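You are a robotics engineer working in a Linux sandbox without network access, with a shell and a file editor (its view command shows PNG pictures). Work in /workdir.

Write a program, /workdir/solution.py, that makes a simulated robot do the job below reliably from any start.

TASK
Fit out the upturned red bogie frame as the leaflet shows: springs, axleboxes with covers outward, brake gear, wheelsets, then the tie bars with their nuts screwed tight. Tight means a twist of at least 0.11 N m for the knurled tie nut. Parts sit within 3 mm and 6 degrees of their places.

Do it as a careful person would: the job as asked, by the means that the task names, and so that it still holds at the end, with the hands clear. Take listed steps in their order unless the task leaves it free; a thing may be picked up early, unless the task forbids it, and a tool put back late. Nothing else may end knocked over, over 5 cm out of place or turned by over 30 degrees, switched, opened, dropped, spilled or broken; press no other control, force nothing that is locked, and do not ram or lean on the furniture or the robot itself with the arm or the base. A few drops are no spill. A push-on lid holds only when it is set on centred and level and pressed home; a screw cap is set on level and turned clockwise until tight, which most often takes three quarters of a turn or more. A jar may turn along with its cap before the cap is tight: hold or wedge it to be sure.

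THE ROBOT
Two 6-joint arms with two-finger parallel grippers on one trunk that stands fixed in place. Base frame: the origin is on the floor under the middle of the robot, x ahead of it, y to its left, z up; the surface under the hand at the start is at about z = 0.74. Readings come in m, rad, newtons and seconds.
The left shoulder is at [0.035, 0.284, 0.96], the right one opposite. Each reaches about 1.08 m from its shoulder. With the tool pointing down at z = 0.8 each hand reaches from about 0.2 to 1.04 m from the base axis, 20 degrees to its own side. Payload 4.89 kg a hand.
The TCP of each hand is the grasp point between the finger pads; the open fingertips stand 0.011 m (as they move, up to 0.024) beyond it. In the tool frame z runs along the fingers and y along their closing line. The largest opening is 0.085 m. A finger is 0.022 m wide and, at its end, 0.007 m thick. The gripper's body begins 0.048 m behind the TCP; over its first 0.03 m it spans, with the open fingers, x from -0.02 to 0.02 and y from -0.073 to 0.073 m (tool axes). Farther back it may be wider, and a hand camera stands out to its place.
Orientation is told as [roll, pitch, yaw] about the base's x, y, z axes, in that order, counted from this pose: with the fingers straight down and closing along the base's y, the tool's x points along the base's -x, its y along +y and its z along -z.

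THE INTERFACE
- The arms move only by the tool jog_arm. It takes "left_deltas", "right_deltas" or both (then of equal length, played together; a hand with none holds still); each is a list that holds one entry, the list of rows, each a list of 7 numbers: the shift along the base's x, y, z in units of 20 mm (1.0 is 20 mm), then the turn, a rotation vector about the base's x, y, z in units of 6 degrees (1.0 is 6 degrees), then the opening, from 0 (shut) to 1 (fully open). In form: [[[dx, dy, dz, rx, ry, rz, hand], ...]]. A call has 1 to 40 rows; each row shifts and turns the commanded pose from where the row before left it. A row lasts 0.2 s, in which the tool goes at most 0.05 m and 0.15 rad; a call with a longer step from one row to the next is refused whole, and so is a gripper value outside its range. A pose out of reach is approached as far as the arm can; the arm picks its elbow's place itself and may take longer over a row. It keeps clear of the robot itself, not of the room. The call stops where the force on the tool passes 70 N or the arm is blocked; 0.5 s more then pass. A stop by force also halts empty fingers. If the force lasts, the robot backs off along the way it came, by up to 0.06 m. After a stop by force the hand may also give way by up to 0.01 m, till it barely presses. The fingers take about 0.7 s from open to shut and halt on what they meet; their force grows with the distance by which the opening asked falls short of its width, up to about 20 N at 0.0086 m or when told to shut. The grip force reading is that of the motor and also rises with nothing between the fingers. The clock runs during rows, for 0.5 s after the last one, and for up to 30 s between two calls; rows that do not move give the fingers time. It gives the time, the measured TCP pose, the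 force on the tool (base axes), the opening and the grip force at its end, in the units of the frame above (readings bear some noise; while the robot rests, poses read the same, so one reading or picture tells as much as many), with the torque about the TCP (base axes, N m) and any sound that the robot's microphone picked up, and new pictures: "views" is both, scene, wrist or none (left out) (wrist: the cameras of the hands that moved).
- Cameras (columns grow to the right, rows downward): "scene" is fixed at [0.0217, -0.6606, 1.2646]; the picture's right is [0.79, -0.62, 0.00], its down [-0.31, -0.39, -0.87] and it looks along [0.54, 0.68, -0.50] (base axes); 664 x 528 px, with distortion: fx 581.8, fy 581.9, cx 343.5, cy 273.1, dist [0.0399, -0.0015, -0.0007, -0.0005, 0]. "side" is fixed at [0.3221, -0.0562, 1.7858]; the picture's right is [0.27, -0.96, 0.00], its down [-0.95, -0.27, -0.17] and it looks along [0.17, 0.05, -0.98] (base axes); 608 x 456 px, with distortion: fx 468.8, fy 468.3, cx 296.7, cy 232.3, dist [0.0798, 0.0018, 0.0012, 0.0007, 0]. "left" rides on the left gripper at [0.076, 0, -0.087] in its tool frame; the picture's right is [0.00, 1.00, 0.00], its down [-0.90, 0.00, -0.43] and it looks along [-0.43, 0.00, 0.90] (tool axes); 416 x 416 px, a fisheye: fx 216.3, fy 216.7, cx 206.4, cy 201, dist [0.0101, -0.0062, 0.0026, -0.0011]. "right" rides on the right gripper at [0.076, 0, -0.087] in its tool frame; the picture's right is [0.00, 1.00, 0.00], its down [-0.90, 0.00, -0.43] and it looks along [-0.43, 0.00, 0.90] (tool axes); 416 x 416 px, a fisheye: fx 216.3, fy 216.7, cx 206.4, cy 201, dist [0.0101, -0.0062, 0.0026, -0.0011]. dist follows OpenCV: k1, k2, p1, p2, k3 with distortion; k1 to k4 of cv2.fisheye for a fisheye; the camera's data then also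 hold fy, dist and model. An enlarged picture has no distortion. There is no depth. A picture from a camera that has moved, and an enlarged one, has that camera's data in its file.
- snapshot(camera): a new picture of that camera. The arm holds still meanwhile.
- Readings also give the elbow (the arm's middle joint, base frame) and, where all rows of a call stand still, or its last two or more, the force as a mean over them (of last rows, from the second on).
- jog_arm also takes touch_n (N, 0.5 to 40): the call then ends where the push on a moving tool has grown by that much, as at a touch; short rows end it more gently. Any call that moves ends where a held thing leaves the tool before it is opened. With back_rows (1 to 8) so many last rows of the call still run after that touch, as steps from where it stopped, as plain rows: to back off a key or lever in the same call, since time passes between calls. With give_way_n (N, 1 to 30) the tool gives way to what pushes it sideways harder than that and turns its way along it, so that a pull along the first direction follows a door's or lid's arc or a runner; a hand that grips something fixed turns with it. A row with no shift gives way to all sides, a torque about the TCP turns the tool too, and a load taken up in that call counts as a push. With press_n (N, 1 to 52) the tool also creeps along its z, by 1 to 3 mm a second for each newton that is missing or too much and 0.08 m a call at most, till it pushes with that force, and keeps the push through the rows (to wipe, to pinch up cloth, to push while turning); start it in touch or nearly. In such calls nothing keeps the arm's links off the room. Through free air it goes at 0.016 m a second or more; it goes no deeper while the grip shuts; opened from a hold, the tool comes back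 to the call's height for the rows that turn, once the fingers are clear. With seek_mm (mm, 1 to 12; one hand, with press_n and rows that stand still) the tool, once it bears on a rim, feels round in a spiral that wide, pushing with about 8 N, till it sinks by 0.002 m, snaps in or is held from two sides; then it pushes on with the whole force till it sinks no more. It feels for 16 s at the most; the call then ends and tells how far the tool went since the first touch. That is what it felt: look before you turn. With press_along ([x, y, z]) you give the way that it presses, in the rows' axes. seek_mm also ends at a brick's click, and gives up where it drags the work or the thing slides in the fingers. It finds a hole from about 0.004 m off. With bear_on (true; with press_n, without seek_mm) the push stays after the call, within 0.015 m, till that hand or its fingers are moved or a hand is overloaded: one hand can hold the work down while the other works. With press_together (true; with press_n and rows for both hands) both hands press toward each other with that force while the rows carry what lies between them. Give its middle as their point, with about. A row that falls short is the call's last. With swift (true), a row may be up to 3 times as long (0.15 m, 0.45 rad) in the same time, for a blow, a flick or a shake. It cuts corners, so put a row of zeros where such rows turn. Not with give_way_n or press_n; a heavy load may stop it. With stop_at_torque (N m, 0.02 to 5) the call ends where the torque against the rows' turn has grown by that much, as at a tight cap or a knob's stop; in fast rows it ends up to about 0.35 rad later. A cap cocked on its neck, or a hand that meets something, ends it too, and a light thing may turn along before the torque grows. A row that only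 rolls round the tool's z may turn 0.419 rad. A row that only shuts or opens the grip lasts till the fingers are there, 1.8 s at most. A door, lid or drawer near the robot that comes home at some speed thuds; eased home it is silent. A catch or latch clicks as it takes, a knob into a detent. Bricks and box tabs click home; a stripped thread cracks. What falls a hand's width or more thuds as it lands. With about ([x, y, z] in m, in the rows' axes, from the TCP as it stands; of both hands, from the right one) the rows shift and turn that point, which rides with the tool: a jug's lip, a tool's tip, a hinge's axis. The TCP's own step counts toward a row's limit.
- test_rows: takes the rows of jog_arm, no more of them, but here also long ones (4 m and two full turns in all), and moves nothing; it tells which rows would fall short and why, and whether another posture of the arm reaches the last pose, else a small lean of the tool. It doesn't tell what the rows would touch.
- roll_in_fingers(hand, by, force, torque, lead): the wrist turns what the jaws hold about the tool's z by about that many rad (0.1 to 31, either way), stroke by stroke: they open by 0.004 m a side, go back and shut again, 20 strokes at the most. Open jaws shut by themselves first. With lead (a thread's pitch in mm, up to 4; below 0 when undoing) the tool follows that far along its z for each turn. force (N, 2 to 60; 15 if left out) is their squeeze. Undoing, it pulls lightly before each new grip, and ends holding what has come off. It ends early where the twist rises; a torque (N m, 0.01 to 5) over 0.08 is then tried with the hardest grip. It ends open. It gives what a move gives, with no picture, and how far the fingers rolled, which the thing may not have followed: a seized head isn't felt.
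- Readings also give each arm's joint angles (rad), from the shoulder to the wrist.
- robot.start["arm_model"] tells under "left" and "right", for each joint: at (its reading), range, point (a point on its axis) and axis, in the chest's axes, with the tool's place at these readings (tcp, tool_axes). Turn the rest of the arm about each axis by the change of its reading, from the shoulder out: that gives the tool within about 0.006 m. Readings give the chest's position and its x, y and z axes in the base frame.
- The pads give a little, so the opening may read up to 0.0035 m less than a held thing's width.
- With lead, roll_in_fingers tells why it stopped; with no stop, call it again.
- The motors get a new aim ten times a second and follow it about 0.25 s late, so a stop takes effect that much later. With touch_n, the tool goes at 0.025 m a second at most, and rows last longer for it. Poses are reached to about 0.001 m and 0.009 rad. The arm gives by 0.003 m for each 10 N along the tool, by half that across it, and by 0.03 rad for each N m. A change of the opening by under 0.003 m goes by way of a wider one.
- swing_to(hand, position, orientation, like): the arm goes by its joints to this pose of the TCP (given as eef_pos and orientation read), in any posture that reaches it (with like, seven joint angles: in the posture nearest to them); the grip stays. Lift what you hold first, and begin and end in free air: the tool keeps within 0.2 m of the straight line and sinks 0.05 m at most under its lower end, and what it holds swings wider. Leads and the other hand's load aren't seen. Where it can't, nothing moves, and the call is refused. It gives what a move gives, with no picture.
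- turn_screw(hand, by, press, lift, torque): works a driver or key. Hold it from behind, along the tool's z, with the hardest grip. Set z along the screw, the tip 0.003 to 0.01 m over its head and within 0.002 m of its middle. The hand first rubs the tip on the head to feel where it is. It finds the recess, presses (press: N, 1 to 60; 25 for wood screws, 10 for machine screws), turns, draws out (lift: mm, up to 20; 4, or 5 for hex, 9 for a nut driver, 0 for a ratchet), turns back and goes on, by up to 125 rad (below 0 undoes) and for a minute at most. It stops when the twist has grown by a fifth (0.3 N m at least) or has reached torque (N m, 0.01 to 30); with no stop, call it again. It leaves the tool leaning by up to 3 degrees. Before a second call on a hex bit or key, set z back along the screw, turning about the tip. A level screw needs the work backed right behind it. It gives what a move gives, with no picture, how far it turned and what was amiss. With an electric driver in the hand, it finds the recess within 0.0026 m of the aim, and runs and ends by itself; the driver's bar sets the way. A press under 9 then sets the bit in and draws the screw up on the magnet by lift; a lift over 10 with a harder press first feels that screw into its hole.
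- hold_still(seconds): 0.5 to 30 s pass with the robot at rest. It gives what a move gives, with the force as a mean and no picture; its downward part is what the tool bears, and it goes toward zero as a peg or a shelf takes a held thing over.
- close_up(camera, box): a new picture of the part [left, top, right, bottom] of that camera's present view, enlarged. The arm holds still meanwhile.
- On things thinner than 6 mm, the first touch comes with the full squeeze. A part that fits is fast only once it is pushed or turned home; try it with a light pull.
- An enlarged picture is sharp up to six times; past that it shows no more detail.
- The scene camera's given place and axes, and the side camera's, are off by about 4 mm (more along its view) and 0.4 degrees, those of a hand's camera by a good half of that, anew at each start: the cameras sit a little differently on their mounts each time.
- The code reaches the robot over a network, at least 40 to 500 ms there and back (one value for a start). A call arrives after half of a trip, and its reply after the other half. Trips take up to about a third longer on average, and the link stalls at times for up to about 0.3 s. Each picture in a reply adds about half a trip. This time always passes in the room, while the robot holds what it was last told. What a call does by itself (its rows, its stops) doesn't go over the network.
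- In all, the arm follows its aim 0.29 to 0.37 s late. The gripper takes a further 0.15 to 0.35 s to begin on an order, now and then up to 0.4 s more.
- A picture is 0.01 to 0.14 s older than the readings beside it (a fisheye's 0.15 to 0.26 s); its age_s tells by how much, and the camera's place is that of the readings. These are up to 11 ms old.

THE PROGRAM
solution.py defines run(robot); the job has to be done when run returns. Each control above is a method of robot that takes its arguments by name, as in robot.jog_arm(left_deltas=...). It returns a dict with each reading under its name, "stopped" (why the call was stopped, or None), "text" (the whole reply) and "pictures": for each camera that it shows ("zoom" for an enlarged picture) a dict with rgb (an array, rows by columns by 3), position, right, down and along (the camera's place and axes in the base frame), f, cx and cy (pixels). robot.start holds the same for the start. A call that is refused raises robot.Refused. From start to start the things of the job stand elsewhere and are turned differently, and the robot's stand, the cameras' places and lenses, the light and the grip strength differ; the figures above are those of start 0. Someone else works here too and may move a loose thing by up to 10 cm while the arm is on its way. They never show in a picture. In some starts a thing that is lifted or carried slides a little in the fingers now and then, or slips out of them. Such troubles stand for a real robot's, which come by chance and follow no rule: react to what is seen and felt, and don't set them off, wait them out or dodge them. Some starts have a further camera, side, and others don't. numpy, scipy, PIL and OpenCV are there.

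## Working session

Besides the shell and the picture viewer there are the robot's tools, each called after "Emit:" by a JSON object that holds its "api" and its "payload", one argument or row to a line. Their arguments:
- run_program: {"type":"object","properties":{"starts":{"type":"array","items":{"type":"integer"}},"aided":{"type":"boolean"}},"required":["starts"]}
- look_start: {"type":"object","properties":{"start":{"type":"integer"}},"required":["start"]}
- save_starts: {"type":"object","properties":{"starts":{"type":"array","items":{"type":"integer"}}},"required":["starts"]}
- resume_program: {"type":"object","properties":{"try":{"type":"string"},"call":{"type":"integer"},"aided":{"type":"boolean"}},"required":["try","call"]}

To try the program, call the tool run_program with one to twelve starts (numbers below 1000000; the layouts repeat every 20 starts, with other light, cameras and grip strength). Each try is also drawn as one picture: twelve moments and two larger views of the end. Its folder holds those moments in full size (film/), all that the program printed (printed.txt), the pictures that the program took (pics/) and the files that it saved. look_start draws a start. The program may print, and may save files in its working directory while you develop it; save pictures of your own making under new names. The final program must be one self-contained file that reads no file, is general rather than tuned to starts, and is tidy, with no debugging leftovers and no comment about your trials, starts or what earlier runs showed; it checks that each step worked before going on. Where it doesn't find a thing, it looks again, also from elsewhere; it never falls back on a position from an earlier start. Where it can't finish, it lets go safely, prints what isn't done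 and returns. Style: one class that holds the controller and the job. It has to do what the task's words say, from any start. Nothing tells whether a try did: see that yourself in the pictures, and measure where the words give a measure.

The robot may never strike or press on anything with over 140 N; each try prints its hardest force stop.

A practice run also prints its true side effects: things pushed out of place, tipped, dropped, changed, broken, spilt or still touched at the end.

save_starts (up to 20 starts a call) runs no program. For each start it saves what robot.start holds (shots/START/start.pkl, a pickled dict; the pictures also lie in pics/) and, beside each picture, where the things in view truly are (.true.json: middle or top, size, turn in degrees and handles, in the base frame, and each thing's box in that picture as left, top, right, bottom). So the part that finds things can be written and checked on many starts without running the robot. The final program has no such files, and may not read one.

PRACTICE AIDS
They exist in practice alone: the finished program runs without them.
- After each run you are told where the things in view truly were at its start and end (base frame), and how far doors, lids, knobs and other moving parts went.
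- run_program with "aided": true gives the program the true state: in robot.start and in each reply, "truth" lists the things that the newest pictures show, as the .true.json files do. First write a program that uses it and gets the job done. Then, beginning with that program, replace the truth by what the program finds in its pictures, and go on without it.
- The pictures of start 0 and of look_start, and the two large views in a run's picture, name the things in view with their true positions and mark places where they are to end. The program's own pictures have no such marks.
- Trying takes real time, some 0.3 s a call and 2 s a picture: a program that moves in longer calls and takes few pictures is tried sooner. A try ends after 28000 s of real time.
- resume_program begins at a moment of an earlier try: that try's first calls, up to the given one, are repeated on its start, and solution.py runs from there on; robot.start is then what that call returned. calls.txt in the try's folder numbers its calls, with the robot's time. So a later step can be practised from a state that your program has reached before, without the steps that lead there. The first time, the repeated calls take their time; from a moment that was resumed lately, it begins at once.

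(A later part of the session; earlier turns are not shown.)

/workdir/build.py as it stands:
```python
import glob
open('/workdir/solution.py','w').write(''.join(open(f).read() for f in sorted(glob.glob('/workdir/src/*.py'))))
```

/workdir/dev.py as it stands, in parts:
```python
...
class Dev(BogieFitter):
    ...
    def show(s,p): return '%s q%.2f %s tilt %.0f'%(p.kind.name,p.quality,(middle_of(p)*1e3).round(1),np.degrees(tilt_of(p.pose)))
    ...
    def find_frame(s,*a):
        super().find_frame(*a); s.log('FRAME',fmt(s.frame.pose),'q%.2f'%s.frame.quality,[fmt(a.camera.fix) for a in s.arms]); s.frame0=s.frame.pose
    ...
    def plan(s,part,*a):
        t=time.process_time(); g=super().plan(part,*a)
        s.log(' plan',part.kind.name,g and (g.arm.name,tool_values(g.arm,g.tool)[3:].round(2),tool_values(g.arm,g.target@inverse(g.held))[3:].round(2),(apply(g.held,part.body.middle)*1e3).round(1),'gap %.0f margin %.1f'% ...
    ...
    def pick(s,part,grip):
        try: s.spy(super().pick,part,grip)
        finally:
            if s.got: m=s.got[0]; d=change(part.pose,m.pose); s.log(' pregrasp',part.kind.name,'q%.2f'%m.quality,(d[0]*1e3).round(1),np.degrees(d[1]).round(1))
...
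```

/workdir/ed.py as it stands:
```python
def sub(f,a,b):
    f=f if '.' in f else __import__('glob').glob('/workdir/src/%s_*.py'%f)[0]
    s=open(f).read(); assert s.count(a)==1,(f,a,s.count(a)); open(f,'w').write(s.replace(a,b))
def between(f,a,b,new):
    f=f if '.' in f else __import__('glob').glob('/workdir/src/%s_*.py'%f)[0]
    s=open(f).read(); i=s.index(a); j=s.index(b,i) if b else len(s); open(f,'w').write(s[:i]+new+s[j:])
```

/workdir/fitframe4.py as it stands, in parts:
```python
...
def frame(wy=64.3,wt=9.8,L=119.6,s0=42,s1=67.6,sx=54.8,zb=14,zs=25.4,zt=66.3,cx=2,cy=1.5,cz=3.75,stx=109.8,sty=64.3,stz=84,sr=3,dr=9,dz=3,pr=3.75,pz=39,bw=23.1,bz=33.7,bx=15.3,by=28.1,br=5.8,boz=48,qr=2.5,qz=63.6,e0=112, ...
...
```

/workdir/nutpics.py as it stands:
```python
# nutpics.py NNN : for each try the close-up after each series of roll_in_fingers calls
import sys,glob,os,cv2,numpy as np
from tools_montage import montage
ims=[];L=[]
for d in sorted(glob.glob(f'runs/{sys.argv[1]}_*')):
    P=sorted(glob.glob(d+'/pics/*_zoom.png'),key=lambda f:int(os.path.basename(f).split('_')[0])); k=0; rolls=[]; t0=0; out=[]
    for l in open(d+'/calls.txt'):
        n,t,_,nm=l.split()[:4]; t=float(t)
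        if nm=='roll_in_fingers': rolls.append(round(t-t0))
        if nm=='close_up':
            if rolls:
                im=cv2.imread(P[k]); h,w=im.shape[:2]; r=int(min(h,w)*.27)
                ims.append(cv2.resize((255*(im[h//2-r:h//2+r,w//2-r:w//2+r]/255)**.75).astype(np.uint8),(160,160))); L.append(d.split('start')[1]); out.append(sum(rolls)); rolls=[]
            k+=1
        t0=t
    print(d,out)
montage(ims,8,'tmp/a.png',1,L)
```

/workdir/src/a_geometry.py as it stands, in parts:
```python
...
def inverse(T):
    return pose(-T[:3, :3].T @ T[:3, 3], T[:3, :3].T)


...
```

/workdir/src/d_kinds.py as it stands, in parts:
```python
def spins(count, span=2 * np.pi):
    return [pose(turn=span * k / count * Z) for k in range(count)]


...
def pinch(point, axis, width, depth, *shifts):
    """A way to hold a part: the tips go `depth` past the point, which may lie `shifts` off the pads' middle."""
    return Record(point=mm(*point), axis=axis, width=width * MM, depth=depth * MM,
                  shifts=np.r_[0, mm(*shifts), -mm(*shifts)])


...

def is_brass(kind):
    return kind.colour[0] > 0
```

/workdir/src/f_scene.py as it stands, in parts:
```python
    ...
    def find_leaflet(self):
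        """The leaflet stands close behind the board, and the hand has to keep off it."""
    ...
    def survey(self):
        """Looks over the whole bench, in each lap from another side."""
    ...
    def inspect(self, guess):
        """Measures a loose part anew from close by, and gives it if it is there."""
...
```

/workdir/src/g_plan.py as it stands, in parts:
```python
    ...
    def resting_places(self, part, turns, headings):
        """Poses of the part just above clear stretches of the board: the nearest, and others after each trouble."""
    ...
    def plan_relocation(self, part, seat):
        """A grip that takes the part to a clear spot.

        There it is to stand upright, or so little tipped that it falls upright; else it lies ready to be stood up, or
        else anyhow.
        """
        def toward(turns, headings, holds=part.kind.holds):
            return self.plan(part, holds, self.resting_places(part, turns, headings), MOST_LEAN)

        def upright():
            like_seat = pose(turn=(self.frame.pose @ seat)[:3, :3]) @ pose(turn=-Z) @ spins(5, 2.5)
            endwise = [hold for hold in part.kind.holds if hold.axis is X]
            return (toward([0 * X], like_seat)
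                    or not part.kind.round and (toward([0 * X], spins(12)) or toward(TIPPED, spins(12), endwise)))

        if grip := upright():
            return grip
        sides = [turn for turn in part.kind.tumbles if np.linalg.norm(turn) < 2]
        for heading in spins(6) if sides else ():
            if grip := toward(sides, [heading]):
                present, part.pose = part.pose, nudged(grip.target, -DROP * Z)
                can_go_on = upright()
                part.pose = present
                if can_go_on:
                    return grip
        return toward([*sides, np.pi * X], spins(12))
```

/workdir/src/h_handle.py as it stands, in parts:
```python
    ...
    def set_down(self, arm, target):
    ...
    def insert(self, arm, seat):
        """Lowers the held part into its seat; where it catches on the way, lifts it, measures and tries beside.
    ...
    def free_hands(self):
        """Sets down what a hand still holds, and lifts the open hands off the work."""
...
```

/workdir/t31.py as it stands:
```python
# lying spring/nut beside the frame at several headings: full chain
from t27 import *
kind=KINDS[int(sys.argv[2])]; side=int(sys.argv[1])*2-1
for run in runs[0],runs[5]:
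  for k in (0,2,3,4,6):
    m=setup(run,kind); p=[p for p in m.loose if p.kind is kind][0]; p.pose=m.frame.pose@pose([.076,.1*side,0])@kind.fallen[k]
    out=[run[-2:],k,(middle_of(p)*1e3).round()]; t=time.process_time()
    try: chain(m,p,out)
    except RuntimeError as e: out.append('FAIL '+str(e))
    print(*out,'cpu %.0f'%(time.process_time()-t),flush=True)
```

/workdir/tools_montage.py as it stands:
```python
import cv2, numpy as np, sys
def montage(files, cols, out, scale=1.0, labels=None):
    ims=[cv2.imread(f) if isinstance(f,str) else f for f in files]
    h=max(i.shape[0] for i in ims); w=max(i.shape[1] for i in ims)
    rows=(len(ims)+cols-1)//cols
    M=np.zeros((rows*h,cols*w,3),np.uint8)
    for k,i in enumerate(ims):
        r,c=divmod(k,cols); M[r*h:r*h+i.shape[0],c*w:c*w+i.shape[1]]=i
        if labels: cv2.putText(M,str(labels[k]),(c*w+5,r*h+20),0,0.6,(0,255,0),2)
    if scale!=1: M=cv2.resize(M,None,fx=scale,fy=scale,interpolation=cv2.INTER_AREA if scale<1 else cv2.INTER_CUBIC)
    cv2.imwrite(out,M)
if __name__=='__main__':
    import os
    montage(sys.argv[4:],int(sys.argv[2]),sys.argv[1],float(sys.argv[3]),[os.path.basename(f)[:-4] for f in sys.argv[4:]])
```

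```bash
cd /workdir && python - <<'E'
from ed import *
sub('d','''def is_brass(kind):''','''def skew_holds(part, T):
    """Holds along the level axes of T, however the part lies; the pads take it as it is, or turn it square."""
    axes = (inverse(part.pose) @ T)[:3, :2].T
    widths = np.ptp(part.body.corners @ axes.T, axis=0) / MM
    return [pinch(part.body.middle / MM, axis, width, 4, 3, 6) for axis, width in zip(axes, widths) if width < 65]


def is_brass(kind):''')
sub('g','''        return toward([*sides, np.pi * X], spins(12))
''','''        return (toward([*sides, np.pi * X], spins(12))
                or toward([0 * X, *part.kind.tumbles], spins(12), skew_holds(part, self.frame.pose)))
''')
sub('g','''        else anyhow.
''','''        else anyhow. Where the frame bars every square grip, the fingers shut along its wall.
''')
sub('t31.py','(0,2,3,4,6)','(3,4)')
E
python lint.py; (timeout 560 python t31.py 0 0 > tmp/f1.txt 2>&1 &  timeout 560 python t31.py 1 0 > tmp/f2.txt 2>&1; wait); cat tmp/f1.txt tmp/f2.txt | sed 's/r0.0 //g'
```

```text
1333 lines; over 120: 0
80 3 [605.  76. 756.] l w22 l0.00 s-3 u0 ->90 (0.00) l w14 l0.60 s6 u2 ->0 (0.97) l w14 l0.00 s0 u0 OK cpu 61
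80 4 [605.  76. 756.] l w22 l0.00 s-3 u0 ->90 (0.00) l w14 l0.60 s6 u2 ->0 (0.97) l w14 l0.00 s0 u0 OK cpu 63
88 3 [655.  76. 756.] l w22 l0.00 s-3 u0 ->90 (0.00) l w14 l0.60 s6 u2 ->0 (0.97) l w14 l0.00 s0 u0 OK cpu 49
88 4 [655.  76. 756.] l w22 l0.00 s-3 u0 ->90 (0.00) l w14 l0.60 s6 u2 ->180 (0.97) l w14 l0.00 s0 u0 OK cpu 47
80 3 [405.  76. 756.] l w22 l0.00 s3 u0 ->90 (0.00) r w14 l-0.60 s-6 u2 ->180 (0.97) r w14 l0.00 s0 u0 OK cpu 66
80 4 [405.  76. 756.] l w22 l0.00 s3 u0 ->90 (0.00) r w14 l-0.60 s-6 u2 ->180 (0.97) r w14 l0.00 s0 u0 OK cpu 66
88 3 [455.  76. 756.] NB:l w23 l-0.15 s0 u0 ->0 (0.15) l w22 l0.00 s3 u0 ->90 (0.00) r w14 l-0.60 s-6 u2 ->180 (0.97) r w14 l0.00 s0 u0 OK cpu 117
88 4 [455.  76. 756.] NB:l w23 l-0.15 s0 u0 ->0 (0.15) l w22 l0.00 s3 u0 ->90 (0.00) r w14 l-0.60 s-6 u2 ->180 (0.97) r w14 l0.00 s0 u0 OK cpu 117
```

```bash
cd /workdir && cat > solution.py <<'E'
import sys; sys.path.insert(0,'/workdir')
from dev import *
def run(robot):
    m=Dev(robot); m.find_frame(m.arms); m.find_leaflet(); m.survey()
    def skewness(p): return abs(np.prod((inverse(m.frame.pose)@p.pose)[:2,2 if p.kind.round else 0]))
    for kind in SPRING,NUT,AXLEBOX:
        p=m.inspect(max((p for p in m.loose if p.kind is kind and p.quality>.35),key=skewness))
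        if not p or skewness(p)<.15: continue
        k=p.kind; g=m.plan(p,skew_holds(p,m.frame.pose),m.resting_places(p,[0*X,*k.tumbles],spins(12)),MOST_LEAN); m.wanted=p; out=[m.show(p),'skew %.2f'%skewness(p)]
        if not g: print(out,'no plan'); continue
        try: m.pick(p,g); m.set_down(g.arm,g.target); out.append('moved')
        except RuntimeError as e: out.append('%s gap %.1f/%.1f'%(e,g.arm.gap*1e3,g.width*1e3)); m.free_hands()
        q=m.inspect(p); print(*out,q and (m.show(q),'skew %.2f'%skewness(q)))
E
```

```text
(no output)
```

Emit:
{"api": "run_program", "payload": {
  "starts": [6,8],
  "aided": true
}}

```text
start 6: the program ran to its end; ended at 188 s after 83 calls; force stops 0; side effects: none; picture: runs/022_start6/film.png
truly, at the start (base frame, m): bogie frame middle [0.555, -0.05, 0.791], turned -90.0 degrees; yellow coil spring middle [0.418, -0.26, 0.749], turned -157.0 degrees; bronze axlebox middle [0.745, -0.37, 0.759], turned -129.0 degrees; yellow coil spring middle [0.446, 0.034, 0.758], turned -87.0 degrees; bronze axlebox middle [0.648, -0.419, 0.759], turned 139.0 degrees; yellow coil spring middle [0.416, -0.009, 0.749], turned -128.0 degrees; bronze axlebox middle [0.671, -0.353, 0.759], turned 178.0 degrees; yellow coil spring middle [0.42, -0.388, 0.749], turned 116.0 degrees; bronze axlebox middle [0.588, -0.26, 0.759], turned -77.0 degrees; wheelset middle [0.55, 0.264, 0.78], turned -90.0 degrees; tie bar middle [0.673, -0.017, 0.757], turned -93.0 degrees; blue brake beam middle [0.65, 0.24, 0.761], turned -173.0 degrees; wheelset middle [0.55, 0.164, 0.78], turned -90.0 degrees; tie bar middle [0.726, -0.082, 0.757], turned 88.0 degrees; blue brake beam middle [0.725, 0.233, 0.761], turned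 17.0 degrees; brass brake link middle [0.678, -0.178, 0.754], turned -54.0 degrees
truly, at the end (base frame, m): bogie frame middle [0.555, -0.05, 0.791], turned -90.0 degrees; yellow coil spring middle [0.418, -0.26, 0.749], turned -157.0 degrees; bronze axlebox middle [0.745, -0.37, 0.759], turned -129.0 degrees; yellow coil spring middle [0.446, 0.034, 0.758], turned -87.0 degrees; bronze axlebox middle [0.57, -0.378, 0.759], turned 151.0 degrees; yellow coil spring middle [0.416, -0.009, 0.749], turned -128.0 degrees; bronze axlebox middle [0.671, -0.352, 0.759], turned 178.0 degrees; yellow coil spring middle [0.42, -0.388, 0.749], turned 116.0 degrees; bronze axlebox middle [0.588, -0.26, 0.759], turned -77.0 degrees; wheelset middle [0.55, 0.264, 0.78], turned -90.0 degrees; tie bar middle [0.673, -0.017, 0.757], turned -92.0 degrees; blue brake beam middle [0.65, 0.24, 0.761], turned -173.0 degrees; wheelset middle [0.55, 0.164, 0.78], turned -90.0 degrees; tie bar middle [0.726, -0.082, 0.757], turned 88.0 degrees; blue brake beam middle [0.725, 0.233, 0.761], turned 17.0 degrees; brass brake link middle [0.678, -0.178, 0.754], turned -54.0 degrees
axlebox q0.59 [ 648.7 -418.3  759.4] tilt 0 skew 0.50 moved ('axlebox q0.65 [ 570.1 -377.6  759.3] tilt 0', 'skew 0.42')

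start 8: the program ran to its end; ended at 232 s after 77 calls; force stops 0; side effects: none; picture: runs/022_start8/film.png
truly, at the start (base frame, m): bogie frame middle [0.555, 0.0, 0.791], turned -90.0 degrees; yellow coil spring middle [0.783, -0.158, 0.749], turned -25.0 degrees; bronze axlebox middle [0.436, 0.097, 0.759], turned -54.0 degrees; yellow coil spring middle [0.418, -0.322, 0.746], turned -91.0 degrees; bronze axlebox middle [0.73, -0.162, 0.759], turned 109.0 degrees; yellow coil spring middle [0.658, -0.115, 0.758], turned -75.0 degrees; bronze axlebox middle [0.543, -0.369, 0.759], turned 108.0 degrees; yellow coil spring middle [0.42, -0.187, 0.749], turned -39.0 degrees; bronze axlebox middle [0.429, -0.09, 0.757], turned -125.0 degrees; wheelset middle [0.55, 0.314, 0.78], turned -90.0 degrees; tie bar middle [0.692, 0.0, 0.757], turned -90.0 degrees; blue brake beam middle [0.676, 0.357, 0.761], turned 174.0 degrees; wheelset middle [0.55, 0.214, 0.78], turned -90.0 degrees; tie bar middle [0.738, 0.0, 0.757], turned -90.0 degrees; blue brake beam middle [0.768, 0.281, 0.761], turned -127.0 degrees; brass brake link middle [0.822, -0.296, 0.745], turned 7.0 degrees
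truly, at the end (base frame, m): bogie frame middle [0.555, 0.0, 0.791], turned -90.0 degrees; yellow coil spring middle [0.783, -0.158, 0.749], turned -25.0 degrees; bronze axlebox middle [0.689, 0.21, 0.759], turned -60.0 degrees; yellow coil spring middle [0.418, -0.322, 0.746], turned -91.0 degrees; bronze axlebox middle [0.73, -0.162, 0.759], turned 109.0 degrees; yellow coil spring middle [0.658, -0.115, 0.758], turned -75.0 degrees; bronze axlebox middle [0.543, -0.369, 0.759], turned 108.0 degrees; yellow coil spring middle [0.42, -0.187, 0.749], turned -39.0 degrees; bronze axlebox middle [0.429, -0.09, 0.757], turned -125.0 degrees; wheelset middle [0.55, 0.314, 0.78], turned -90.0 degrees; tie bar middle [0.692, 0.0, 0.757], turned -90.0 degrees; blue brake beam middle [0.676, 0.357, 0.761], turned 174.0 degrees; wheelset middle [0.55, 0.214, 0.78], turned -90.0 degrees; tie bar middle [0.738, 0.0, 0.757], turned -90.0 degrees; blue brake beam middle [0.768, 0.281, 0.761], turned -127.0 degrees; brass brake link middle [0.822, -0.296, 0.745], turned 7.0 degrees
axlebox q0.77 [434.7  97.4 759.1] tilt 0 skew 0.48 moved ('axlebox q0.79 [688.  210.5 759.2] tilt 0', 'skew 0.43')
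```

```bash
cd /workdir && python lint.py && python build.py && mkdir -p old/src_023 && cp src/*.py old/src_023/; python nutpics.py 020
```

```text
1333 lines; over 120: 0
runs/020_start112 [160, 162, 161, 160]
runs/020_start113 [166, 168, 66, 165, 168]
runs/020_start114 [160, 157, 158, 157]
runs/020_start115 [160, 158, 159, 63, 161]
runs/020_start116 [160, 160, 161, 161]
runs/020_start117 [161, 160, 160, 161]
runs/020_start118 [160, 158, 64, 160, 160]
runs/020_start119 [162, 161, 161, 161]
runs/020_start121 [162, 159, 161, 162]
runs/020_start124 [162, 161, 161, 161]
runs/020_start127 [162, 159, 159, 160]
runs/020_start130 []
```

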